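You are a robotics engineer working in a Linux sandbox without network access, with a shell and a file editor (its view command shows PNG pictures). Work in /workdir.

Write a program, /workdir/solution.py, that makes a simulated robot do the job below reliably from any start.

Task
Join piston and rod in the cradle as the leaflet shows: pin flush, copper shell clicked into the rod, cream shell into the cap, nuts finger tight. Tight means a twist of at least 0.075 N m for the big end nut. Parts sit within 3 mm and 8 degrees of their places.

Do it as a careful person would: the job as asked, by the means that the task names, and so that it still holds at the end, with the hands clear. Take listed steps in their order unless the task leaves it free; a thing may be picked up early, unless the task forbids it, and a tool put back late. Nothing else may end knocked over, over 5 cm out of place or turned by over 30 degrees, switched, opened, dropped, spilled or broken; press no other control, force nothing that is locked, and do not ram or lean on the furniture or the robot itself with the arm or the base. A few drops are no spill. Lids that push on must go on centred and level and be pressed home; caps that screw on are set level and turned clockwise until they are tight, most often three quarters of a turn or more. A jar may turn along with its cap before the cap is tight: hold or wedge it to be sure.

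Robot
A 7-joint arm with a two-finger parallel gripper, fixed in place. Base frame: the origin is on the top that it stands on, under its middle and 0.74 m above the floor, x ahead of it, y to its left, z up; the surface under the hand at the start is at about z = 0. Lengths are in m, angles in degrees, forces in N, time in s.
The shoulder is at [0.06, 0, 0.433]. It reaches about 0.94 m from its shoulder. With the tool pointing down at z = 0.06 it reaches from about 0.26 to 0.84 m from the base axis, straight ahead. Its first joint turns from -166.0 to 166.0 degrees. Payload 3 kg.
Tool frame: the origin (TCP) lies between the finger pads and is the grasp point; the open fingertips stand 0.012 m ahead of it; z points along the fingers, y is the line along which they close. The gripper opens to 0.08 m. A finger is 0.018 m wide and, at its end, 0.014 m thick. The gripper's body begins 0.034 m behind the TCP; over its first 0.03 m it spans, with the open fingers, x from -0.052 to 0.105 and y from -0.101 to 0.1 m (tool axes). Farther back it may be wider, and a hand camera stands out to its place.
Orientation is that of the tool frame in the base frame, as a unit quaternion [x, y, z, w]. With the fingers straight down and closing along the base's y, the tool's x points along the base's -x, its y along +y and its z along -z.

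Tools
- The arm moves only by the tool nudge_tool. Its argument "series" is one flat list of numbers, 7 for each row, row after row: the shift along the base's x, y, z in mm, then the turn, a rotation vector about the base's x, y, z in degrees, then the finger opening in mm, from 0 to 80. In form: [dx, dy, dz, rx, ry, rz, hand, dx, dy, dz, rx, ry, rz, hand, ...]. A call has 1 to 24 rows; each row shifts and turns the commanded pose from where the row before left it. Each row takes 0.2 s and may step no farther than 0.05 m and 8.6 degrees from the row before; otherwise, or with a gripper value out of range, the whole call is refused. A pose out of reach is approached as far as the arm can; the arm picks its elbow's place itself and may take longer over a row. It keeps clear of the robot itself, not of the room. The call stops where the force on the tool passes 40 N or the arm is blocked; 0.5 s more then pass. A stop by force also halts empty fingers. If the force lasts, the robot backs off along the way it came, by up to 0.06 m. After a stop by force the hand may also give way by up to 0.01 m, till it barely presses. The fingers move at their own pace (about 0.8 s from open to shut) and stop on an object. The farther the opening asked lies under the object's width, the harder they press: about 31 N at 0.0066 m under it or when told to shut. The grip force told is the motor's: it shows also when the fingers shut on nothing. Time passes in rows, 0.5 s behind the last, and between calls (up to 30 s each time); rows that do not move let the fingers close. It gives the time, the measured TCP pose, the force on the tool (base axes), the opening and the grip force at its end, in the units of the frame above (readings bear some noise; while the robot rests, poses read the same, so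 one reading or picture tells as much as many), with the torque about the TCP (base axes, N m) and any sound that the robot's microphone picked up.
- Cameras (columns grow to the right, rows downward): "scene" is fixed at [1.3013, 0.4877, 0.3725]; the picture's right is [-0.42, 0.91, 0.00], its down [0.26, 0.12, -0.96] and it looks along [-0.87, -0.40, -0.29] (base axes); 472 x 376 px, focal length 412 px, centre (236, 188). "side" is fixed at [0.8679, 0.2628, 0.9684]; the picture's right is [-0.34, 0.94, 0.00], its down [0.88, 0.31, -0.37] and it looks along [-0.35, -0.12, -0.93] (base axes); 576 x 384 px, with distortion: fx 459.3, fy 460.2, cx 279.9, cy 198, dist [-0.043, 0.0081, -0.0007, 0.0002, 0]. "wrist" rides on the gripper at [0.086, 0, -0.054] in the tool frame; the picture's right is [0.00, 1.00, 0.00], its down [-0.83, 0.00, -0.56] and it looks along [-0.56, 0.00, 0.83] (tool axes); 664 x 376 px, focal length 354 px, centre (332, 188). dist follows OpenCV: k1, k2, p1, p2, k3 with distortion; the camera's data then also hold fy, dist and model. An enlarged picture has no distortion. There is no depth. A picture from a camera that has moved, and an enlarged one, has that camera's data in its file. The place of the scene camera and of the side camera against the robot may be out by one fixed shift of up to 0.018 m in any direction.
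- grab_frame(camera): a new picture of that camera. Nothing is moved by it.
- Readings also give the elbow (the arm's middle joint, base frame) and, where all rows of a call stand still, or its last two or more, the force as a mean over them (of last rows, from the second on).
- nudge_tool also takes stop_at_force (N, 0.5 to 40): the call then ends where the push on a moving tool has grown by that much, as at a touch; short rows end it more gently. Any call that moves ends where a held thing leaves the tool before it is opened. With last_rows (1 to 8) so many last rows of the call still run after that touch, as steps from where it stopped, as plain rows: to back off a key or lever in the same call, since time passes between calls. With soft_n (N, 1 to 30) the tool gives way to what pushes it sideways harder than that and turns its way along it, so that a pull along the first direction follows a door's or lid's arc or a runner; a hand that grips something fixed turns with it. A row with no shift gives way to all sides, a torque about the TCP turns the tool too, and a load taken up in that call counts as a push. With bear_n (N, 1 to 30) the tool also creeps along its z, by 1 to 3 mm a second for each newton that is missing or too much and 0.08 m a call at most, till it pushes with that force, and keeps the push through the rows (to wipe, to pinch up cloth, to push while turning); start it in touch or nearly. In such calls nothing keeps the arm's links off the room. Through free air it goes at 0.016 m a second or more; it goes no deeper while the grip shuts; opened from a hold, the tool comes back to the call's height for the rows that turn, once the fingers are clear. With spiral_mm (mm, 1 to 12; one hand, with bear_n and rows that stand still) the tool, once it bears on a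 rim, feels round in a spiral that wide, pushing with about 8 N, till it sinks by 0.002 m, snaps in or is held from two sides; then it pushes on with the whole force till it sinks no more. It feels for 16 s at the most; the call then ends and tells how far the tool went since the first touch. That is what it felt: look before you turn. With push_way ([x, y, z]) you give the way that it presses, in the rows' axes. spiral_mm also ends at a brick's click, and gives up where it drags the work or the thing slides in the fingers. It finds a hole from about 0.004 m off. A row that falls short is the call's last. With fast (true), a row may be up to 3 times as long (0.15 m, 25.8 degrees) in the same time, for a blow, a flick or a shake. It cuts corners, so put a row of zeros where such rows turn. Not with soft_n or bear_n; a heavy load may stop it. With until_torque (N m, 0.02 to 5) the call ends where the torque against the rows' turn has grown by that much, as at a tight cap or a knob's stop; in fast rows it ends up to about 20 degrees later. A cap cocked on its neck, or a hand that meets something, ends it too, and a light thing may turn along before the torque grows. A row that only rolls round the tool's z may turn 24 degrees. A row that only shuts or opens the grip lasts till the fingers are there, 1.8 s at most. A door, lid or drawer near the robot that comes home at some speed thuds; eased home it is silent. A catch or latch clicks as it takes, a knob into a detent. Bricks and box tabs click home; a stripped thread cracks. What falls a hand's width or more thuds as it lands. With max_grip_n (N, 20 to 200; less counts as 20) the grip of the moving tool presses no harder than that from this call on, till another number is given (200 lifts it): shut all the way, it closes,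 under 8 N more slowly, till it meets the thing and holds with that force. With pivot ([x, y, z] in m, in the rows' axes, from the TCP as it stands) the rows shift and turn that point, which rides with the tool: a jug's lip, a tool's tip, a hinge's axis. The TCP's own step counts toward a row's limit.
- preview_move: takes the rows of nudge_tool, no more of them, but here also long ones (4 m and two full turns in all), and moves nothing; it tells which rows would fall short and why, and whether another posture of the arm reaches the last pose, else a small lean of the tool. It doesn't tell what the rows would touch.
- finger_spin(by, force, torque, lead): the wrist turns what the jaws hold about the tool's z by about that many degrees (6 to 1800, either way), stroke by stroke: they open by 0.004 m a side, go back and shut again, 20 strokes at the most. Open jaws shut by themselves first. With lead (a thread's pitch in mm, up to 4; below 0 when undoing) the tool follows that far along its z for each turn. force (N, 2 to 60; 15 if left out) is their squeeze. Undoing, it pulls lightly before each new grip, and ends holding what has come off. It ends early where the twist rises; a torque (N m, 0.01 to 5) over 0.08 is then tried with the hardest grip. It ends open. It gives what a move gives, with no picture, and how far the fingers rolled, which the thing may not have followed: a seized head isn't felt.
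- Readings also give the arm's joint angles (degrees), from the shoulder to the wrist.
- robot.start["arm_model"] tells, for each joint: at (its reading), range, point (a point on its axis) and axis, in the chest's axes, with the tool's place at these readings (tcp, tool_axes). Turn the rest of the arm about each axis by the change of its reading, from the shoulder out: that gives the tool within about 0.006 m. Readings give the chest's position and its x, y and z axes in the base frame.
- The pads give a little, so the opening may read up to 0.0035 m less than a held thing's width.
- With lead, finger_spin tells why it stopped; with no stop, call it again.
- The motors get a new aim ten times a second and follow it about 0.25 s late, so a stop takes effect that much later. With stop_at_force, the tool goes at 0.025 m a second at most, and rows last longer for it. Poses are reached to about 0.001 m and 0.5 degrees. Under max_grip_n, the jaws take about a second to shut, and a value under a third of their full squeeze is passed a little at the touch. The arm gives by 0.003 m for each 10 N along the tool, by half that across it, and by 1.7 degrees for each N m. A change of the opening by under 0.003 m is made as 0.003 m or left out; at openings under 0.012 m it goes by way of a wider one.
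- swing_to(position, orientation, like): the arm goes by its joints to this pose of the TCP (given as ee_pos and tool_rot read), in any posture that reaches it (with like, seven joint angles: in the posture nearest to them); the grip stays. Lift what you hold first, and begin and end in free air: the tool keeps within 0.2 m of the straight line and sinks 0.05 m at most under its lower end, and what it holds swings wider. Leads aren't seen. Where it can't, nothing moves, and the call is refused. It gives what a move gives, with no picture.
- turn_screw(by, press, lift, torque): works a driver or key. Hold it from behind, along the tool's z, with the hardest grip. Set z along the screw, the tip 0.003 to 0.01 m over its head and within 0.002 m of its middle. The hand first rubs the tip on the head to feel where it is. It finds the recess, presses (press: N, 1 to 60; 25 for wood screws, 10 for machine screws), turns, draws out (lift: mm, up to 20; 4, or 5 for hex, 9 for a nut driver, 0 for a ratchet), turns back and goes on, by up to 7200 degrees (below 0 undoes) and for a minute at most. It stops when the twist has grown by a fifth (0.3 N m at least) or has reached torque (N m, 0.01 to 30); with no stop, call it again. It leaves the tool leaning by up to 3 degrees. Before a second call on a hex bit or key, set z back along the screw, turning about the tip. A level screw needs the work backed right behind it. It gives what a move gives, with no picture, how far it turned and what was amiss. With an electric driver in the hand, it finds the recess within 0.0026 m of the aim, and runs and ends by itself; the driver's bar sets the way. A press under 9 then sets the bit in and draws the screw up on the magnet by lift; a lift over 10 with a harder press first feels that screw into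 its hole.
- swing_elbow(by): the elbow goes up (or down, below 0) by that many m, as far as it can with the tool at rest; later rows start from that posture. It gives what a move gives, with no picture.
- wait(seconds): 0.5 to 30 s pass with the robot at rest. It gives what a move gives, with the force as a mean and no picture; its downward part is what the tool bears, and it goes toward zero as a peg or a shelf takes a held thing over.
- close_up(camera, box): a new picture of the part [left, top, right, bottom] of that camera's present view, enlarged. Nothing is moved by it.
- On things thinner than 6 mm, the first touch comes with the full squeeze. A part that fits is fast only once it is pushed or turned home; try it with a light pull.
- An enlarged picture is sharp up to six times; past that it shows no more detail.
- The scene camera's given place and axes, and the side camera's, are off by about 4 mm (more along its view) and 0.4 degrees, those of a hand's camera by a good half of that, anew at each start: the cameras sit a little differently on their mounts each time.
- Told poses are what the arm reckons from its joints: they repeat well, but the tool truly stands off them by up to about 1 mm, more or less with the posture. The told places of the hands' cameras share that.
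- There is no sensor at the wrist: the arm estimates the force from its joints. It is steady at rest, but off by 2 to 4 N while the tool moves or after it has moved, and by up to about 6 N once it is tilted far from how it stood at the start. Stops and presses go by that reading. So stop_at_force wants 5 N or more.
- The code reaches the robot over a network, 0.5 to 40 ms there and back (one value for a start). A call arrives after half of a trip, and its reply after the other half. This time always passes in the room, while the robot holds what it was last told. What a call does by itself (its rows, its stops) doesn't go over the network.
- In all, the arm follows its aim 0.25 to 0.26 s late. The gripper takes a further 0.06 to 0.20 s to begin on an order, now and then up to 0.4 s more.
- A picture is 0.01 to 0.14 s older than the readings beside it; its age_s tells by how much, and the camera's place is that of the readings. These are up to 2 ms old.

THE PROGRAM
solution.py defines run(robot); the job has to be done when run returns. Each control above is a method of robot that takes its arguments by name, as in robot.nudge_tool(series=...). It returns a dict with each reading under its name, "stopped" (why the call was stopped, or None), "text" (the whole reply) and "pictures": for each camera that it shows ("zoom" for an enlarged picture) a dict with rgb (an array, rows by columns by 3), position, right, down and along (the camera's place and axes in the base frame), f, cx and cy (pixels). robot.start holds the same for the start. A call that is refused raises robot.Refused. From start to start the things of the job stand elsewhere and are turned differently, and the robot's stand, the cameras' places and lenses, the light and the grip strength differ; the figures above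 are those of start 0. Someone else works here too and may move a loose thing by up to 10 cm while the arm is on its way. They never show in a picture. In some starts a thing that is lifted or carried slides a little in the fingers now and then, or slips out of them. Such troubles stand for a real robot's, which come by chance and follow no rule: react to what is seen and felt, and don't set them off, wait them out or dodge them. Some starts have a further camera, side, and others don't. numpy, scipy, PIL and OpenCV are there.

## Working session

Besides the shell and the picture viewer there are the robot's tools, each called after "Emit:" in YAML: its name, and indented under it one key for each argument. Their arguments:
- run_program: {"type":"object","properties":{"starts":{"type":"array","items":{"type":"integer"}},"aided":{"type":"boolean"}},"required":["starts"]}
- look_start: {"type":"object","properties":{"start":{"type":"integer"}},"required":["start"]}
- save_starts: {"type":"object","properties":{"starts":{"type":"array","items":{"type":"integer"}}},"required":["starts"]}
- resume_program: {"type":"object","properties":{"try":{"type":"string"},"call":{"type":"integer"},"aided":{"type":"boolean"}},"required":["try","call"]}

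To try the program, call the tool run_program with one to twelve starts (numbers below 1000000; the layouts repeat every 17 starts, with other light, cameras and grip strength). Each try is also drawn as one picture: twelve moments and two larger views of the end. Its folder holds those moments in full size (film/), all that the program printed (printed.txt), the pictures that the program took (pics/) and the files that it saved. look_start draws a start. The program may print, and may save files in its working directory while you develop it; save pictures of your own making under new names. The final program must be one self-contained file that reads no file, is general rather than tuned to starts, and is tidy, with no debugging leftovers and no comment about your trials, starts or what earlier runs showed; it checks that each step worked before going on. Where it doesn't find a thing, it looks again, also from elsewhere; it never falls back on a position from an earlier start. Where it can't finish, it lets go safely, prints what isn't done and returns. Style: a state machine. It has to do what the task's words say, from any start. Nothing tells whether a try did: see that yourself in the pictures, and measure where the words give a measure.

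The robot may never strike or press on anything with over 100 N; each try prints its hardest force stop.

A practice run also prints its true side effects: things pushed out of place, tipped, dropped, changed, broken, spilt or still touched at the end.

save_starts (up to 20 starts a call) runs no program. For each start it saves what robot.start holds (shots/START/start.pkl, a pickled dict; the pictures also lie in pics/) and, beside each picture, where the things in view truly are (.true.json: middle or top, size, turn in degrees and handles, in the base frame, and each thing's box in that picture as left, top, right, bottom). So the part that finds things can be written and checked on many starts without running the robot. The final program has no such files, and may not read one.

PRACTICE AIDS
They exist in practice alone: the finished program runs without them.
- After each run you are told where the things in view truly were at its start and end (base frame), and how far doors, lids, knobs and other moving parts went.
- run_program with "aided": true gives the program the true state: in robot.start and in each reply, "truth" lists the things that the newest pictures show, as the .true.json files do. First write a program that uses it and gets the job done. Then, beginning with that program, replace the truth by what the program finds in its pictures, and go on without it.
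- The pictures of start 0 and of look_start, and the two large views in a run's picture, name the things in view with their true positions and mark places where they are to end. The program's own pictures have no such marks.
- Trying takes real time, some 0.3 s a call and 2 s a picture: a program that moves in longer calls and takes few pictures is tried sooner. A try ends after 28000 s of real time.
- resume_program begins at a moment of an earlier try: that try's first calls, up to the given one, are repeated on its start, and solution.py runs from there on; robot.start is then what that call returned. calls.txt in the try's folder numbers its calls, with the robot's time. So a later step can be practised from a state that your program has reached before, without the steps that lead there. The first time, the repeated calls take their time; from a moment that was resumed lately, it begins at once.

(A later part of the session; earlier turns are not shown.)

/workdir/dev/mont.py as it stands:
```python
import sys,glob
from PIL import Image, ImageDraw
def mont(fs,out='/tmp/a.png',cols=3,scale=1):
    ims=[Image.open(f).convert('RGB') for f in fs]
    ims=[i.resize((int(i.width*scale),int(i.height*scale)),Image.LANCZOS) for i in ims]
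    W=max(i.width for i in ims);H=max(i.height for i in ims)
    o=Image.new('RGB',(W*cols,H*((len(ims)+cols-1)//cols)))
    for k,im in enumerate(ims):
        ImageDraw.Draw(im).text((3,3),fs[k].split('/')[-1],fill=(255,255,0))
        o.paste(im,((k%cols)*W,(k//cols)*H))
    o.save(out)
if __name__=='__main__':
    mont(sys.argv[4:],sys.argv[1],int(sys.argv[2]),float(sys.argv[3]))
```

```bash
cd /workdir && cat src/e_bench.py src/f_sight.py
```

```text
# ------------------------------------------------------------------------------------- bench

@dataclass(eq=False)
class Grasp:
    tool: np.ndarray            # the tool's pose in the part's frame
    width: float                # mm between the pads
    cost: float
    skew: tuple = (0, 0, 0)     # the turn by which the pads stand off square until they shut

    @property
    def taking(self):
        return self.tool @ turn(*self.skew)

    @property
    def opening(self):
        slant = np.radians(abs(self.skew[2]))
        return min(self.width / np.cos(slant) + 18 * np.tan(slant) + 10, 80)


def fan(centre, width, depths, cost=0.0, angles=range(0, 360, 4)):
    """Grasps that close along the y of a frame in a part, from all round and with the camera on either side.

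    The tool stays back from the frame's origin by one of the depths; the first ones are the best.
    """
    return [Grasp(centre @ turn(y=180 + a) @ shift(z=-back) @ turn(z=roll), width, cost + 0.4 * rank)
            for a in angles for rank, back in enumerate(depths) for roll in (0, 180)]


ALONG_BORE = turn(z=90)
UPRIGHT, UPSIDE_DOWN, ON_FACE, ON_FLANK = np.eye(4), turn(y=180), turn(y=90), turn(x=90)
HALF_TURNS = [np.eye(4), turn(z=180)]


@dataclass(eq=False)
class Part:
    name: str
    shape: Shape
    rests: list             # the ways that it can lie, beginning with the one that it is fitted from
    twins: list             # turns that leave it looking the same
    grasps: list            # grasps by which it can be fitted
    other_grasps: list      # grasps that only serve to lay it down differently
    pose: np.ndarray = None
    engaged: bool = False   # whether it is in its place and only has to be driven home
    fitted: bool = False

    @property
    def middle(self):
        return apply(self.pose, self.shape.middle)


def shell(name):
    by_faces = [grasp for a in range(-75, 76, 15) for grasp in
                fan(turn(x=a) @ shift(z=-21.5) @ ALONG_BORE, 19.6, [5, 9, 12], 0.5, range(-60, 61, 10))]
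    return Part(name, SHELL, [UPRIGHT, ON_FACE, UPSIDE_DOWN], HALF_TURNS,
                fan(shift(z=-21.5) @ ALONG_BORE, 19.6, [13.2], angles=[0]),
                by_faces + fan(shift(z=-2), 43, [0, 4, 7, 12, 16], angles=range(0, 360, 6)))


def nut(name):
    flats = [turn(z=a) for a in range(0, 180, 60)]
    return Part(name, NUT, [UPRIGHT, ON_FLANK], [turn(y=a) @ turn(z=b) for a in (0, 180) for b in range(0, 360, 60)],
                [grasp for T in flats for grasp in fan(T, 13, [13.5], angles=[0, 180])],
                [grasp for T in flats for grasp in fan(T, 13, [7, 9.5, 12]) + fan(T @ ALONG_BORE, 15, [7, 9.5, 12], 0.5)]
                + fan(ON_FLANK, NUT_HEIGHT, [7, 9.5, 12], 0.5, range(0, 360, 10)))


class Bench:
    """What is known about the cradle and the parts."""

    def __init__(self):
        self.fixture = Part('cradle', CRADLE, [], [], [], [])
        self.piston = Part('piston', PISTON, [UPRIGHT, ON_FLANK, UPSIDE_DOWN], HALF_TURNS,
                           fan(shift(z=PIN_HEIGHT) @ ALONG_BORE, 54, [3, 6]), fan(shift(z=32), 62, [0, 5], 0.5))
        self.rod = Part('rod', ROD, [ON_FACE, turn(x=103)], HALF_TURNS,
                        fan(shift(z=60), 25.8, [5]) + fan(shift(z=62) @ ALONG_BORE, 13, [5], 2),
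                        fan(shift(z=96), 73, [5], 1) + fan(shift(z=40), 22.5, [5], 1.5))
        self.pin = Part('pin', PIN, [UPRIGHT, ON_FACE], [turn(z=a) @ turn(x=b) for a in (0, 180) for b in (0, -10, 10)],
                        [grasp for end in (-24, 24) for grasp in fan(shift(x=end), 16, [6, 7.5], angles=range(-44, 45, 4))],
                        fan(shift(), 16, [6, 12, 20]))
        self.copper, self.cream = shell('copper shell'), shell('cream shell')
        self.cap = Part('cap', CAP, [UPSIDE_DOWN, ON_FACE, UPRIGHT], HALF_TURNS,
                        fan(shift(z=9.8), 74.8, [5, 7]),
                        fan(shift(z=22) @ ALONG_BORE, 20, [3, 7], 0.5)
                        + [grasp for y in (-29, 29) for closing, width in [(ALONG_BORE, 20), (ON_FLANK, CAP_HEIGHT)]
                           for grasp in fan(shift(y=y, z=9.8) @ closing, width, [4, 8], 1, range(0, 360, 8))])
        self.nuts = [nut('first nut'), nut('second nut')]
        self.parts = [self.piston, self.rod, self.cap, self.pin, self.copper, self.cream, *self.nuts]   # large first

    @property
    def cradle(self):
        return self.fixture.pose

    def known(self, *without):
        return [part for part in self.parts if part.pose is not None and part not in without]

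    def missing(self):
        return [part for part in self.parts if part.pose is None and not part.fitted]

    @contextmanager
    def supposing(self, places):
        """The bench as it would be with some parts in other places."""
        before = {part: part.pose for part in places}
        for part, place in places.items():
            part.pose = place
        try:
            yield
        finally:
            for part, place in before.items():
                part.pose = place

    def supports(self):
        return (TABLE + BOARD).at(self.cradle)

    def things(self, *without):
        """The boxes of all that is known to stand on the table and the board."""
        furniture = STAND + (RAILS + FIXTURE + BOLTS + LEAFLET).at(self.cradle)
        return sum((part.shape.boxes.at(part.pose) for part in self.known(*without)), furniture)

    def obstacles(self, *without):
        """All that the arm has to keep off, with the room that missing parts might take."""
        return self.supports() + self.things(*without) + (CLUTTER if self.missing() else CHOCKS).at(self.cradle)

    def scenery(self, *without):
        """The shapes that may hide a part from the camera."""
        return [(part.shape, part.pose) for part in [self.fixture, *self.known()] if part not in without]

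    def ground(self, points):
        """The height of the table, the board or the cradle's plate under some points."""
        x, y, _ = np.moveaxis(apply(inverse(self.cradle), points) / MM, -1, 0)
        height = np.select([(abs(x) < 80) & (abs(y) < 80), (abs(x) < 310) & (abs(y + 20) < 150)], [PLATE_TOP, BOARD_TOP])
        return self.cradle[2, 3] + height * MM

    def rested(self, shape, T):
        """One or more poses, raised or lowered until the shape touches what is under it."""
        corners = shape.hull @ np.swapaxes(T[..., :3, :3], -1, -2) + T[..., None, :3, 3]
        T = T.copy()
        T[..., 2, 3] += (self.ground(corners) - corners[..., 2]).max(-1)
        return T

    def lying(self, part, spot, anyhow=False):
        """The poses in which a part may lie at a spot: in one of its rests or, if asked for, tilted as well."""
        ups = None if anyhow else [rest[2, :3] for rest in part.rests]
        return self.rested(part.shape, pose(spot) @ attitudes(part.shape, ups))

    def free_spots(self, part, count=6):
        """Roomy places on the board within easy reach, each with its cost."""
        spots = np.array([self.cradle @ shift(x, y, BOARD_TOP) for x in range(-260, 261, 20) for y in range(-130, 71, 20)])
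        things, size = self.things(part), part.shape.radius / MM
        low, high = (Boxes([[-1, 1, -1, 1, z, z + 50]]).gap(spots, things) for z in (1, 100))
        reach = np.hypot(spots[:, 0, 3] - 0.06, spots[:, 1, 3])
        costs = (4 * np.exp((size - low) / 20) + 6 * np.exp(-high / 80) + ((reach - 0.48) / 0.15) ** 2
                 + 2 * np.linalg.norm(spots[:, :3, 3] - part.middle, axis=1) + np.where(low > size + 3, 0, np.inf))
        chosen = []
        while len(chosen) < count and np.isfinite(costs.min()):
            chosen.append((costs.min(), spots[costs.argmin(), :3, 3]))
            costs[np.linalg.norm(spots[:, :3, 3] - chosen[-1][1], axis=1) < 0.07] = np.inf
        return chosen

    def settled(self, part):
        """The part's pose without what a picture cannot tell: a round part's roll and a flat one's slight tilt."""
        T, up = part.pose, part.pose[2, :3]
        if part.shape is PIN:
            return T @ turn(x=np.degrees(np.arctan2(-up[1], up[2])))
        if part.shape is SHELL and abs(up[0]) < 0.1:
            rests = [unit(up * [0, 1, 1])]
        else:
            rests = [(rest @ twin)[2, :3] for rest in part.rests for twin in part.twins]
        nearest = min(rests, key=lambda rest: angle(rest, up))
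        if angle(nearest, up) > 3:
            return T
        about = pose(part.shape.middle)
        return T @ about @ aligning(nearest, up) @ inverse(about)


# ------------------------------------------------------------------------------------- sight

@dataclass
class Fit:
    evidence: float
    agreement: float
    pose: np.ndarray


class Sight:
    """Finds and measures things with the hand camera."""

    def __init__(self, arm, bench):
        self.arm, self.bench = arm, bench

    def heading(self, T):
        return np.degrees(np.arctan2(T[1, 0], T[0, 0]))

    def look_down(self, target):
        """Point the camera at a place from so high up that nothing on the table is in the way."""
        bearing = np.degrees(np.arctan2(target[1], target[0]))
        unknown = STAND + Boxes([[-1000, 1000, -1000, 1000, -100, 290]])
        self.arm.travel_to_best([self.arm.camera_at(target, 520, bearing, dip) for dip in (65, 75, 85)], [1, 0, 0], unknown)

    def fit_cradle(self, T):
        """Fit the cradle to an enlarged picture, near a pose or one of its quarter turns."""
        view = self.arm.picture(apply(T, CRADLE.middle), 0.14)
        guesses = [match(CRADLE, [T @ turn(z=quarter + a) for a in range(-8, 9)], view, 25, 1.5)[0]
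                   for quarter in range(0, 360, 90)]
        fits = [self.fit(self.bench.fixture, [view], T, spread([5, 5, 3], [0.3, 0.3, 2]), 2, sway=0) for T in guesses]
        return max(fits, key=lambda fit: fit.agreement)

    def find_cradle(self):
        """Look down from high up, bearing by bearing, until the cradle shows."""
        arm = self.arm
        arm.glide(moved(arm.pose, EZ * max(0.38 - arm.pose[2, 3], 0)), step=40)
        ahead = np.degrees(np.arctan2(arm.pose[1, 3], arm.pose[0, 3]))
        for reach, bearing in product((0.5, 0.68), sorted(range(-80, 121, 40), key=lambda b: abs(b - ahead))):
            with suppress(Unreachable):
                self.look_down(apply(turn(z=bearing), reach * EX))
                view = arm.picture()
                rough = [self.fit_cradle(match(CRADLE, [pose(spot) @ turn(z=a) for a in range(0, 360, 4)], view, 70, 3)[0])
                         for spot in green_spots(view)]
                for T in (fit.pose for fit in rough if fit.agreement > 0.5):
                    self.look_down(T[:3, 3])
                    seen = self.fit_cradle(T)
                    if seen.agreement > 0.75:
                        self.bench.fixture.pose = pose(seen.pose[:3, 3] * [1, 1, 0]) @ turn(z=self.heading(seen.pose))
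                        return
        raise Setback('the cradle is nowhere to be seen')

    def calibrate(self):
        """Measure the cradle from several sides, and with it how the camera sits on the hand."""
        arm, bench = self.arm, self.bench
        target, views = apply(bench.cradle, [0, 0.01, 0.05]), []
        ways = list(product((230, 280), range(0, 360, 20), (45, 60, 75)))
        for k in range(4):
            tools = [arm.camera_at(target, *way) for way in ways]
            costs = [way[0] / 100 + sum(4 * np.exp(-apart(T, view.tool)[1] / 40) for view in views)
                     for way, T in zip(ways, tools)]
            arm.travel_to_best(tools, costs, bench.obstacles())
            views.append(arm.picture(target, 0.11))
        arm.set_grip(30)
        tips = arm.picture(apply(arm.pose, [0.005, 0, 0.003]), 0.02), fingertips(arm.opening)
        arm.set_grip(80)
        arm.correction, bench.fixture.pose = calibrate(bench.cradle, views, *tips)
        if agreement(CRADLE, bench.cradle, views) < 0.65 or agreement(tips[1], np.eye(4), tips[:1]) < 0.35:
            arm.correction = np.eye(4)
            raise Setback('the pictures of the cradle do not agree')

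    def stand_back(self, x, y, heading=0, dip=90):
        """Take the camera high over a place given in the cradle's frame."""
        arm, bench = self.arm, self.bench
        ways = list(product((290, 330, 380), (0, 180, 30, -30, 150, 210, 90, 270), range(dip, dip - 31, -10)))
        tools = [arm.camera_at(apply(bench.cradle, [x * MM, y * MM, 0]), far, self.heading(bench.cradle) + heading + a, down)
                 for far, a, down in ways]
        costs = [far / 30 + 4 * abs(np.sin(np.radians(a))) + (dip - down) / 8 for far, a, down in ways]
        arm.travel_to_best(tools, costs, bench.obstacles())

    def unexplained(self, view):
        """Which edges of a picture lie where parts can be, and belong to nothing that is known."""
        bench, pixels = self.bench, np.argwhere(view.edges)[:, ::-1]
        points = view.on_plane(pixels, bench.ground(view.on_plane(pixels, 0.01))[:, None] + 4 * MM)
        known = (bench.things() + LINES.at(bench.cradle) + view.hand.grown(2).at(view.pose)).grown(3)
        x, y, _ = apply(inverse(bench.cradle), points).T / MM
        return (abs(x) < 590) & (-232 < y) & (y < 160) & ~known.block(view.eye, points)

    def candidates(self, part, view, guesses, radius, count):
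        """The likeliest unlike poses of a part, within radius mm of the guesses."""
        shape, others, unlike = part.shape, self.bench.scenery(part), []
        for T in match(shape, guesses, view, radius, max(1, shape.radius / MM / 20))[:200]:
            if len(unlike) < count and all(apart(T @ twin, other)[1] > 20 for other in unlike for twin in part.twins):
                unlike.append(T)
        poses = [match(shape, T @ wobbles(shape), view, 4, 0.8)[0] for T in unlike]
        poses = [refine(shape, T, [view], spread(4, 6), (1.5, 1, 0.7, 0.4), others, sway=0) for T in poses]
        return sorted(poses, key=lambda T: -evidence(shape, T, [view], others))

    def look(self, middle, radius, ways, costs, earlier=()):
        """A picture of a sphere from one of the ways (distance, heading, dip), unlike the earlier views."""
        tools = [self.arm.camera_at(middle, *way) for way in ways]
        eyes = (tools @ self.arm.mount)[:, :3, 3]
        for view in earlier:
            costs = costs + 6 * np.exp(-(angle(eyes - middle, view.eye - middle) / 40) ** 2)
        self.arm.travel_to_best(tools, costs, self.bench.obstacles())
        return self.arm.picture(middle, radius)

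    def look_at(self, part, earlier=()):
        """A picture of a loose part from where least hides it."""
        near = max(135, 2.3 * part.shape.radius / MM + 30)
        ways = list(product((near, near + 50, near + 120, near + 180), range(0, 360, 20), (40, 56, 72)))
        things, points = self.bench.supports() + self.bench.things(part), apply(part.pose, part.shape.corners[::7]) + EZ * 2 * MM
        eyes = [(self.arm.camera_at(part.middle, *way) @ self.arm.mount)[:3, 3] for way in ways]
        costs = np.array([8 * things.block(eye, points).mean() + way[0] / 60 + abs(way[2] - 52) / 50
                          for way, eye in zip(ways, eyes)])
        return self.look(part.middle, part.shape.radius * 1.1 + 0.012, ways, costs, earlier)

    def fit(self, part, views, guess, doubt, reach=1.5, hosts=(), **options):
        """Refine a guess at a part's pose, with its hosts as anchors; returns the evidence, agreement and pose."""
        others, anchors = self.bench.scenery(part, *hosts), [(host.shape, host.pose) for host in hosts]
        reaches = [r for r in (2, 1.5, 1, 0.7, 0.4, 0.25) if r <= reach]
        T = refine(part.shape, guess, views, doubt, reaches, others, anchors, **options)
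        return Fit(evidence(part.shape, T, views, others + anchors), agreement(part.shape, T, views, others + anchors), T)

    def track(self, part, views, strays, radius, doubt, reach=1.5, **options):
        """Fit a part where it should be or, if the pictures clearly say so, in one of the stray poses."""
        fits = [self.fit(part, views, match(part.shape, strays, view, radius, 0.5, level=False)[0], doubt, 1, **options)
                for view in views]
        stray = max(fits, key=lambda fit: fit.evidence)
        expected = self.fit(part, views, part.pose, doubt, reach, **options)
        return stray if stray.evidence > expected.evidence + 0.15 * abs(expected.evidence) + 5 else expected

    def measure(self, part):
        """Measure a loose part from two sides; returns the views."""
        shape, others, fits = part.shape, self.bench.scenery(part), []
        views = [self.look_at(part)]
        guesses = np.concatenate([part.pose @ wobbles(shape), self.bench.lying(part, part.middle, anyhow=True)])
        for T in self.candidates(part, views[0], guesses, 15, 4):
            if agreement(shape, T, [views[0]], others) > 0.5 or evidence(shape, T, [views[0]], others) > 60:
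                if len(views) == 1:
                    part.pose = T
                    views.append(self.look_at(part, views))
                ray = unit(apply(T, shape.middle) - views[0].eye) * MM
                for guess in match(shape, [moved(T, ray * k) for k in np.arange(-20, 20, 0.5)], views[1], 1, 0.45)[:3:2]:
                    fits.append(self.fit(part, views, guess, spread(2, 4), 1))
        best = max(fits, key=lambda fit: fit.evidence, default=None)
        if not best or best.agreement < 0.55 or best.evidence < 100:
            raise Lost(part, 'is not where it seemed to be')
        part.pose = best.pose
        if shape is SHELL and (max(redness(view, part.pose) for view in views) > 0.5) != (part is self.bench.copper):
            raise Lost(part, 'was taken for the other shell')
        part.pose = self.bench.settled(part)
        return views

    def examine(self, part, ways, doubt, strays, hosts):
        """Fit a part in the cradle to two pictures, taken from some of the distances, headings and dips."""
        ways, views = np.array(list(product(*ways))) + [0, self.heading(self.bench.cradle), 0], []
        for _ in range(2):
            views.append(self.look(part.middle, part.shape.radius + 0.012, ways, ways[:, 0] / 60, views))
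        return self.track(part, views, part.pose @ np.array(strays), 2.5 * doubt[:3].min() / MM + 1, doubt, hosts=hosts)

    def sightings(self, part, views):
        """Where a part may lie, going by some overviews: the likeliest places first, and tilted poses last."""
        shape, tried = part.shape, []
        spots = [(busy, view, view.on_plane(pixel, 0.025)) for view in views
                 for pixel, busy in zip(*busy_spots(view, self.unexplained(view), shape.radius, 4))]
        spots.sort(key=lambda spot: -spot[0])
        for anyhow, count in ((False, 12), (True, 6)):
            found = [(self.candidates(part, view, self.bench.lying(part, spot, anyhow),
                                      max(0.7 * shape.radius / MM, 14), 1 + 2 * anyhow)[0], [view])
                     for busy, view, spot in spots[:count] if busy > 0.2 * spots[0][0]]
            for T, where in sorted(found, key=lambda pair: -evidence(shape, *pair)):
                middle = apply(T, shape.middle)
                if agreement(shape, T, where) > 0.58 and all(np.linalg.norm(middle - p) > 0.015 for p in tried):
                    tried.append(middle)
                    yield T

    def search(self, part, views):
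        """Look closely wherever some overviews seem to show a part; returns whether it was there."""
        for part.pose in self.sightings(part, views):
            try:
                self.measure(part)
                return True
            except Setback:
                part.pose = None
        return False

    def survey(self):
        """Look the bench over, from ever other places, until no part is missing."""
        bench = self.bench
        for first, y, heading, dip in [(-260, -40, 0, 90), (-200, -20, 0, 90), (-320, 20, 90, 65), (-260, -90, 30, 70)]:
            views = []
            for x in range(first, 431, 125):
                with suppress(Unreachable):
                    self.stand_back(x, y, heading, dip)
                    views.append(self.arm.mosaic())
            if all(self.search(part, views) for part in bench.missing()):
                return
        raise Setback(f'the {bench.missing()[0].name} is nowhere to be seen')
```

```bash
cd /workdir && sed -n 1,117p runs/029_start314/log.txt | cut -c1-200 | grep -v '^press'; ls runs/029_start314 | head -80; cat dev/pic.py; cat dev/harness.py
```

```text
  cradle 4 0.9 [409.5  276.23  -4.86] 44.6
  cradle 5 0.35 [ 74.73 736.55   3.08] -136.2
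  cradle 6 0.03 [434.89 725.58  -0.11] -149.0
  cradle 8 0.94 [410.68 281.3   -2.51] 44.6
== saved 21 t 24.6 real 22 cpu 4
  measure piston [57, 59] 0.71/200 [-209.95    4.36   35.61] up [0. 0. 1.] moved [ 0.21 -0.23 -0.26]
  measure rod [61, 65] 0.82/361 [-198.81 -100.48   21.64] up [-1.  0.  0.] moved [ 0.16  0.31 -0.08]
  measure cap [67, 70] 0.73/220 [  -6.48 -186.67   21.14] up [-0.17  0.39 -0.9 ] moved [0.81 1.56 2.36]
  measure pin [72, 75] 0.82/281 [230.18  10.44  20.05] up [ 0. -0.  1.] moved [ 0.09 -0.96  1.81]
  redness 0.81
  redness 0.69
  measure copper shell [77, 79] 0.97/555 [ 349.73 -140.23   10.88] up [ 0. -0.  1.] moved [0.55 0.14 0.03]
  redness 0.08
  redness 0.08
  measure cream shell [82, 85] 0.84/436 [ 140.49 -108.72   22.66] up [ 0. -0.  1.] moved [0.5  1.18 2.71]
  measure first nut [87, 89] 0.80/309 [107.25 -16.98  18.26] up [ 0. -0.  1.] moved [ 0.85 -0.2   2.16]
  measure second nut [92, 97] 0.82/309 [ 25.55 101.2   18.52] up [-0.  0.  1.] moved [ 0.35 -0.68  1.66]
  measure piston [101, 105] 0.75/222 [-210.17    4.4    35.4 ] up [-0. -0.  1.] moved [-0.19 -0.13 -0.21]
plan SeatPiston piston cost 3.3 w54 skew (0, 0, 0) tilt -28 > -28 [  30.   23.   -5.  160.   77.   29. -187.] [  31.   30.   -3.  133.   51.   38. -152.]
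  track piston [110] 0.73/65 moved [-0.07  0.1  -0.08] [ 0.61 -0.03  0.06] sway [-0.  0.  0.]
  track piston [117] 0.56/19 moved [-0.15 -0.04  0.04] [-1.05  0.01  0.05] sway [-0.11 -0.1  -0.  ]
  track piston [119] 0.57/20 moved [-0.11 -0.01  0.28] [-0.48  0.02  0.01] sway [-0.18  0.03  0.09]
 #121 nudge_tool [  0.    0.  -12.2   0.    0.    0. ] g0 {'stop_at_force': 6} [415.5 277.9  77.4] F [-0.5, -0.8, -1.6] T [-0.09, -0.06, -0.15] o54.1/35.6  stopped in row 5: FORCE's line, as far along
enter piston (0, 0) 1.72
  track piston [126, 128] 0.70/183 moved [ 0.33 -0.11  0.35] [-0.05  0.06 -0.68] sway [-0.01  0.15  0.29]
inspect piston [ 0.3  -0.13  0.35] [-0.05  0.06 -0.68]
== saved 128 t 195.0 real 281 cpu 61
  redness 0.77
  redness 0.81
  measure copper shell [132, 134] 0.90/508 [ 349.39 -140.15   10.69] up [-0.  0.  1.] moved [-0.29 -0.18 -0.19]
plan Clear copper shell cost 8.9 w19.6 skew [10  0  0] tilt 27 > 25 [  30.   74.    1.   64.   -7.   15. -151.] [ 38.  56.  -0.  86. -35.  47. -56.]
  track copper shell [138] 0.97/286 moved [-0.17  0.03  0.13] [0.1  0.01 0.08] sway [ 0. -0. -0.]
  track copper shell [145] 0.83/88 moved [ 0.22 -3.58 -0.22] [-15.93  -0.04   0.07] sway [0.03 0.12 0.02]
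  redness 0.77
  redness 0.75
  measure copper shell [154, 156] 0.92/519 [219.35 -72.75  22.62] up [0. 0. 1.] moved [ 1.48 -2.41 -0.08]
== saved 156 t 242.1 real 343 cpu 76
  measure rod [159, 162] 0.79/333 [-198.78 -100.53   21.65] up [-1.  0.  0.] moved [ 0.06 -0.02  0.  ]
plan StandRod rod cost 3.5 w25.8 skew (0, 0, 0) tilt -10 > 80 [ -23.   31.   23.  153.  -77.   19. -150.] [ 39.  60.  -0.  75.  -6. 125.  -7.]
  track rod [166] 0.67/110 moved [-0.02  0.03 -0.51] [ 0.01  0.06 -0.01] sway [ 0.  0. -0.]
  track rod [176] 0.59/63 moved [2.32 0.09 2.56] [0.1  0.07 0.02] sway [0.09 0.02 0.04]
  track rod [178] 0.59/62 moved [-0.01 -0.04 -0.21] [ 0.12 -0.48 -0.03] sway [ 0.16  0.03 -0.11]
 #180 nudge_tool [  0.01   0.   -27.5   -0.    -0.     0.  ] g0 {'stop_at_force': 6} [421.8 282.7 154.2] F [-2.1, 0.4, -2.2] T [-0.02, -0.06, 0.22] o25.5/35.9  stopped in row 4: FORCE's line, as far a
enter rod (0, 0) 23.93
  track rod [182] 0.58/60 moved [-0.06  0.05 -0.  ] [ 0.04 -0.04  0.  ] sway [ 0.1   0.09 -0.14]
 #184 nudge_tool [  0.01   0.   -27.5   -0.    -0.     0.  ] g0 {'stop_at_force': 6} [421.8 282.6 154.1] F [-2.3, 0.5, -1.3] T [-0.05, 0.0, 0.19] o25.5/36.9  stopped in row 4: FORCE's line, as far alo
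enter rod (0, 0) 23.83
  track rod [186] 0.53/47 moved [-0.09  0.08  0.22] [-0.    0.08 -0.  ] sway [ 0.01  0.07 -0.1 ]
 #188 nudge_tool [  0.01   0.   -27.5   -0.    -0.     0.  ] g0 {'stop_at_force': 6} [421.4 282.3 153.9] F [-0.5, 0.8, -2.0] T [-0.14, 0.09, 0.19] o25.5/36.1  stopped in row 4: FORCE's line, as far al
enter rod (0.8, 0.0) 23.85
  track rod [190] 0.56/54 moved [-0.09 -0.01 -0.1 ] [ 0.04  0.06 -0.  ] sway [ 0.13  0.13 -0.11]
 #192 nudge_tool [  0.01   0.   -27.5   -0.    -0.     0.  ] g0 {'stop_at_force': 6} [421.9 283.  154.2] F [-2.2, 0.2, -3.3] T [-0.09, 0.12, 0.21] o25.5/35.9  stopped in row 4: FORCE's line, as far al
enter rod (-0.8, 0.0) 24.04
  track rod [194] 0.54/51 moved [-0.11  0.04  0.18] [-0.01  0.04 -0.  ] sway [ 0.05  0.15 -0.08]
 #196 nudge_tool [  0.01   0.   -27.5   -0.    -0.     0.  ] g0 {'stop_at_force': 6} [420.7 283.7 154.1] F [0.4, -0.2, -2.5] T [-0.05, 0.01, 0.11] o25.5/35.8  stopped in row 4: FORCE's line, as far al
enter rod (0.0, 0.8) 24.12
  track rod [198] 0.59/62 moved [ 0.16 -0.05 -0.31] [ 0.02  0.08 -0.01] sway [ 0.1   0.12 -0.05]
 #200 nudge_tool [  0.01   0.   -27.5   -0.    -0.     0.  ] g0 {'stop_at_force': 6} [421.9 282.1 153.8] F [0.1, -0.3, -2.7] T [-0.05, -0.08, 0.05] o25.5/36.5  stopped in row 3: FORCE's line, as far a
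enter rod (0.0, -0.8) 23.51
  track rod [202] 0.59/62 moved [ 0.13 -0.02  0.17] [-0.02  0.07 -0.01] sway [ 0.11  0.04 -0.08]
enter rod (1.6, 0.0) 0.9
 #205 nudge_tool [-5.44  7.73 -0.3  -6.59 -6.56 -0.  ] g0 {'stop_at_force': 8} [417.4 286.7 130.4] F [-1.9, -1.5, -2.3] T [-0.11, 0.04, 0.06] o25.5/36.4  stopped in row 5: FORCE's line, as far along a
lean 2.506155656260304 (np.float64(2.506155656260304), np.float64(1.8525502661543474))
  track rod [211, 214] 0.67/204 moved [ 0.47 -2.39 -0.7 ] [2.56 0.06 0.11] sway [-0.16  0.23  0.27]
inspect rod [ 0.4   0.32 -0.64] [2.56 0.06 0.11]
== saved 214 t 314.0 real 430 cpu 86
  measure pin [217, 220] 0.71/236 [230.01  10.74  19.39] up [-0.02  0.    1.  ] moved [-0.34  0.09 -0.66]
plan InsertPin pin cost 4.2 w16 skew (0, 0, 0) tilt -23 > -24 [ 70.  55. -24. 104.  91.  14. -74.] [  24.   47.   17.  102.  -17.   58. -173.]
  track pin [225] 0.68/92 moved [ 0.24 -0.01  0.5 ] [ 0.01  0.46 -0.38] sway [-0. -0. -0.]
  track pin [234] 0.78/81 moved [ 0.05 -0.05  0.53] [-0.    0.04 -0.06] sway [ 0.02 -0.01 -0.04]
  track pin [236] 0.85/90 moved [0.23 0.13 0.15] [ 0.03  0.66 -0.18] sway [-0.05  0.07  0.15]
enter pin (0, 0) 0.45
 #247 nudge_tool [-23.88 -23.2    0.03   0.     0.     0.  ] g0 {'stop_at_force': 6} [444.4 308.2  73.6] F [0.8, 0.7, -1.1] T [-0.03, 0.11, 0.02] o0.0/27.5  stopped in row 14: FORCE's line, as far alo
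pin left 1.0566143648306412
  track pin [254, 258] 0.89/141 moved [-0.55 -0.02 -0.05] [ 0. -0.  0.] sway [0.19 0.27 0.71]
inspect pin [-0.55 -0.02 -0.05] [ 0. -0.  0.]
== saved 258 t 379.7 real 492 cpu 91
  redness 0.78
  redness 0.77
  measure copper shell [262, 265] 0.89/496 [219.55 -72.91  22.59] up [0. 0. 1.] moved [ 0.25  0.03 -0.03]
plan ClickShell copper shell cost 2.0 w19.6 skew (0, 0, 0) tilt 0 > 4 [ 36.  55.  -1.  90.   2.  34. -89.] [ 36.   8.   3. 147. -12.  25. -85.]
  track copper shell [268] 0.98/219 moved [ 0.09 -0.23  0.06] [ 0.08 -0.   -0.02] sway [ 0. -0. -0.]
  track copper shell [276] 0.97/90 moved [-0.14  0.44 -0.7 ] [-2.05 -0.09  0.01] sway [-0.13 -0.07  0.05]
  track copper shell [278] 0.73/53 moved [-0.12  0.04 -0.02] [ 0.51 -0.02 -0.12] sway [-0.1   0.11  0.06]
enter copper shell (0, 0) 0.8
 #284 nudge_tool [  0.97  -1.   -17.95   0.     0.     0.  ] g0 {'stop_at_force': 5} [409.6 286.7 171.9] F [-0.4, -0.5, 1.8] T [-0.04, -0.05, -0.1] o0.0/28.3  stopped in row 8: FORCE's line, as far al
  track copper shell [297, 302] 0.75/288 moved [-0.86  3.19  2.34] [-0.25  0.07 -0.53] sway [ 0.23  0.39 -0.12]
inspect copper shell [-0.85  3.23  2.34] [-0.25  0.07 -0.53]
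 #310 nudge_tool [  0.97  -1.   -17.95   0.     0.     0.  ] g0 {'stop_at_force': 5} [409.4 285.9 172.3] F [-0.7, -0.7, 1.0] T [0.21, -0.04, -0.01] o0.0/27.4  stopped in row 8: FORCE's line, as far al
  track copper shell [323, 328] 0.77/297 moved [-0.65 -3.02  1.3 ] [-1.5  -0.09 -0.23] sway [0.1  0.18 0.05]
inspect copper shell [-0.67 -2.74  1.29] [-1.5  -0.09 -0.23]
 #336 nudge_tool [  0.97  -1.   -17.95   0.     0.     0.  ] g0 {'stop_at_force': 5} [409.2 286.  171.9] F [0.3, 0.2, 1.2] T [0.06, 0.15, -0.02] o0.0/27.7  stopped in row 8: FORCE's line, as far along
 #337 nudge_tool [ 0.22 -0.13 -1.99  0.    0.    0.  ] g0  [409.2 286.1 171. ] F [-0.6, 0.0, 3.7] T [0.09, 0.22, 0.02] o0.0/27.3   ['heard: snap']
  track copper shell [341, 346] 0.70/240 moved [-0.37  0.68  1.48] [-3.56  0.26 -0.15] sway [ 0.08  0.17 -0.09]
inspect copper shell [-0.32  1.34  1.46] [-3.56  0.26 -0.15]
Setback: the copper shell does not click in.
calls.txt
film
film.png
log.txt
ov_0057.jpg
ov_0059.jpg
ov_0061.jpg
ov_0065.jpg
ov_0067.jpg
ov_0070.jpg
ov_0072.jpg
ov_0075.jpg
ov_0077.jpg
ov_0079.jpg
ov_0082.jpg
ov_0085.jpg
ov_0087.jpg
ov_0089.jpg
ov_0092.jpg
ov_0097.jpg
ov_0101.jpg
ov_0105.jpg
ov_0110.jpg
ov_0117.jpg
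ov_0119.jpg
ov_0126.jpg
ov_0128.jpg
ov_0132.jpg
ov_0134.jpg
ov_0138.jpg
ov_0145.jpg
ov_0154.jpg
ov_0156.jpg
ov_0159.jpg
ov_0162.jpg
ov_0166.jpg
ov_0176.jpg
ov_0178.jpg
ov_0182.jpg
ov_0186.jpg
ov_0190.jpg
ov_0194.jpg
ov_0198.jpg
ov_0202.jpg
ov_0211.jpg
ov_0214.jpg
ov_0217.jpg
ov_0220.jpg
ov_0225.jpg
ov_0234.jpg
ov_0236.jpg
ov_0254.jpg
ov_0258.jpg
ov_0262.jpg
ov_0265.jpg
ov_0268.jpg
ov_0276.jpg
ov_0278.jpg
ov_0297.jpg
ov_0302.jpg
ov_0323.jpg
ov_0328.jpg
ov_0341.jpg
ov_0346.jpg
ov_0350.jpg
ov_0353.jpg
ov_0357.jpg
ov_0365.jpg
ov_0370.jpg
ov_0375.jpg
ov_0383.jpg
ov_0388.jpg
ov_0392.jpg
ov_0407.jpg
ov_0410.jpg
ov_0414.jpg
pics
printed.txt
solution.py
state_1006.pkl
"""pic.py cols scale run:call ... -> /tmp/m.png"""
from off import *
import subprocess, os
os.system('rm -f /tmp/m.png')
fs=[Run(a.split(':')[0]).files[int(n)] for a in sys.argv[3:] for n in a.split(':')[1].split(',')]
subprocess.run(['python3','/workdir/dev/mont.py','/tmp/m.png',sys.argv[1],sys.argv[2],*fs])


# ======================= dev harness
import pickle, time, os, sys, traceback
from PIL import Image
np.set_printoptions(precision=2, suppress=True, linewidth=200)
BASE_CALLS = 0
class Proxy:
    def __init__(self, robot, n):
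        self._r, self.n, self.start, self.Refused = robot, n, robot.start, robot.Refused
        self.truth = {}
    def __getattr__(self, name):
        def f(**a):
            self.n += 1
            t = time.time()
            r = getattr(self._r, name)(**a)
            if name not in ('close_up', 'grab_frame'):
                ser = np.reshape(a['series'], (-1, 7)) if 'series' in a else None
                opts = {k: v for k, v in a.items() if k not in ('series', 'position', 'orientation', 'like')}
                std = ('clock', 'ee_pos', 'tool_rot', 'force', 'wrist_torque', 'opening', 'grasp_force', 'joint', 'elbow', 'chest', 'truth', 'mean force', 'stops so far')
                extra = [l for l in r['text'].splitlines() if not l.startswith(std) and l != r['stopped']]
                if VERBOSE and name != 'swing_to' or extra or r['stopped']:
                    print(f' #{self.n} {name}', '' if ser is None else f'{ser[:, :6].sum(0)} g{ser[-1, 6]:.0f}', opts or '',
                      np.array(r['ee_pos']) * 1000, 'F', r['force'], 'T', r['wrist_torque'], f"o{r['opening']*1000:.1f}/{r['grasp_force']}",
                      np.round(r['joint angles']).astype(int).tolist() if name == 'swing_to' else '', (r['stopped'] or '').replace('the force on the tool changed by as much as was asked; the commanded pose now lies on the row', 'FORCE')[:200], extra or '')
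            return r
        return f
VERBOSE = False
def draw(view, things):
    im = np.uint8(np.clip(np.exp(view.tone) - 20, 0, 255))
    for k, (shape, T) in enumerate(things):
        pts, _ = view.visible(shape, T, things[:k] + things[k + 1:], count=500)
        for x, y in view.project(apply(T, pts)):
            im[int(round(y)), int(round(x))] = (255, 0, 255) if k else (0, 255, 0)
    return im
_picture = Arm.picture
def picture(self, *a, **k):
    v = _picture(self, *a, **k); v.n = self.robot.n; return v
Arm.picture = picture
def overlay(self, part, views, T):
    for v in views:
        Image.fromarray(draw(v, [(part.shape, T)] + self.bench.scenery(part))).save(f'ov_{v.n:04d}.jpg', quality=90)
_track = Sight.track
def track(self, part, views, *a, **k):
    f = _track(self, part, views, *a, **k)
    d = inverse(part.pose) @ f.pose
    print(f'  track {part.name} {[v.n for v in views]} {f.agreement:.2f}/{f.evidence:.0f} moved', (apply(d, part.shape.middle) - part.shape.middle) / MM, Rotation.from_matrix(d[:3, :3]).as_rotvec(degrees=True), 'sway', (views[-1].pose - views[-1].nominal)[:3, 3] / MM)
    overlay(self, part, views, f.pose)
    return f
Sight.track = track
_measure = Sight.measure
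def measure(self, part):
    before = part.middle
    try: views = _measure(self, part)
    except Setback as e:
        print('  measure failed', e, self.arm.robot.n, apply(inverse(self.bench.cradle), before) / MM); raise
    o = self.bench.scenery(part)
    print(f'  measure {part.name} {[v.n for v in views]} {agreement(part.shape, part.pose, views, o):.2f}/{evidence(part.shape, part.pose, views, o):.0f}', apply(inverse(self.bench.cradle), part.middle) / MM, 'up', part.pose[2, :3], 'moved', (part.middle - before) / MM)
    overlay(self, part, views, part.pose)
    return views
Sight.measure = measure
_fit_cradle = Sight.fit_cradle
def fit_cradle(self, T):
    f = _fit_cradle(self, T); print('  cradle', self.arm.robot.n, round(f.agreement, 2), f.pose[:3, 3] / MM, round(self.heading(f.pose), 1)); return f
Sight.fit_cradle = fit_cradle
def save(job):
    a = job.arm
    pickle.dump(dict(start={k: v for k, v in a.robot.start.items() if k != 'truth'}, corr=a.correction, aim=a.aim, grip=a.grip, cradle=job.bench.cradle,
        parts=[(p.pose, p.fitted) for p in job.bench.parts], solids=[p.shape.solids if len(p.shape.solids) != len(q.shape.solids) else None for p, q in zip(job.bench.parts, Bench().parts)]), open(f'state_{a.robot.n}.pkl', 'wb'))
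    print('== saved', a.robot.n, 't', a.reply['clock'], 'real', round(time.time() - T0), 'cpu', round(time.process_time()))
T0 = time.time()
def begin(robot, cls, path=None):
    if not path:
        return cls(Proxy(robot, 0))
    st = pickle.load(open('/workdir/runs/' + path, 'rb'))
    p = Proxy(robot, int(path.split('_')[-1][:-4])); now = p.start; p.start = st['start']
    job = cls(p); job.arm.read(now); job.arm.correction, job.arm.aim, job.arm.grip, job.bench.fixture.pose = st['corr'], st['aim'], st['grip'], st['cradle']
    for part, (T, f) in zip(job.bench.parts, st['parts']): part.pose, part.fitted = T, f
    for part, s in zip(job.bench.parts, st['solids']):
        if s: part.shape = Shape(s)
    job.oriented = True
    return job
def from_truth(job, things):
    b = job.bench; nuts = list(b.nuts)
    names = {'slipper piston': b.piston, 'forged rod': b.rod, 'big end cap': b.cap, 'copper rod shell': b.copper, 'cream cap shell': b.cream, 'bright piston pin': b.pin}
    h = job.sight.heading(b.cradle)
    for t in things:
        p = nuts.pop() if t['name'] == 'big end nut' else names.get(t['name'])
        if not p: continue
        R = turn(z=t['yaw']) @ p.rests[0]
        if p is b.rod: R = turn(z=h + (t['yaw'] - h - 83 + 90) % 180 - 90) @ ON_FACE
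        if p is b.pin: R = turn(z=h)
        p.pose = pose(t['centre']) @ R @ pose(-p.shape.middle)
class Dev(Job):
    def choose(self):
        if getattr(self, 'saved', None) != self.arm.robot.n: save(self)
        self.saved = self.arm.robot.n
        return super().choose()
    def fetch(self):
        p = self.plan
        print('plan', type(self.task).__name__, self.task.part.name, f'cost {p.cost:.1f} w{p.grasp.width} skew {p.grasp.skew} tilt {tilt_of(p.tools[0]):.0f} > {tilt_of(p.tools[1]):.0f}', np.degrees(p.pick_posture).round(), np.degrees(p.place_posture).round())
        return super().fetch()
    def recover(self):
        if self.rounds['setbacks'] >= MAX_SETBACKS: return self.leave
        return super().recover()
MAX_SETBACKS = 8
def run(robot):
    try: begin(robot, Dev).run()
    except Exception: print(traceback.format_exc(), show=True)
def why(job, tools, opening, touched, without=()):
    b = job.bench
    obs = dict(table=TABLE.at(b.cradle), board=BOARD.at(b.cradle), stand=STAND, **{n: B.at(b.cradle) for n, B in dict(rails=RAILS, chocks=CHOCKS, fixture=FIXTURE, bolts=BOLTS, leaflet=LEAFLET).items()}, **{p.name: p.shape.boxes.at(p.pose) for p in b.known(*without)})
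    for T in tools:
        out = [(bn, n, round(float(g), 1)) for bn, body in dict(hand=HAND, wrist=WRIST, fingers=fingers(opening)).items() for n, B in obs.items()
               if (g := body.gap(T, B)[0]) < 2.5 and not (bn == 'fingers' and (n in [p.name for p in touched] or n in ('table', 'board') and g > -1.5))]
        print('   ', out, job.arm.kinematics.postures(T, b.obstacles(*without))[1])
import builtins
_log = []
def print(*a, show=False):
    open('log.txt', 'a').write(' '.join(map(str, a)) + '\n')
    if show or str(a[0]).startswith(('Setback', 'Not fitted', 'Piston and', 'In doubt')): builtins.print(*a)
_redness = redness
def redness(v, T):
    r = _redness(v, T); print('  redness', round(float(r), 2)); return r
```

```bash
cd /workdir && R=runs/029_start314; python3 dev/mont.py /tmp/m.png 2 1 $R/ov_0278.jpg $R/ov_0297.jpg $R/ov_0302.jpg $R/ov_0323.jpg $R/ov_0341.jpg $R/ov_0346.jpg
```

```text
(no output)
```

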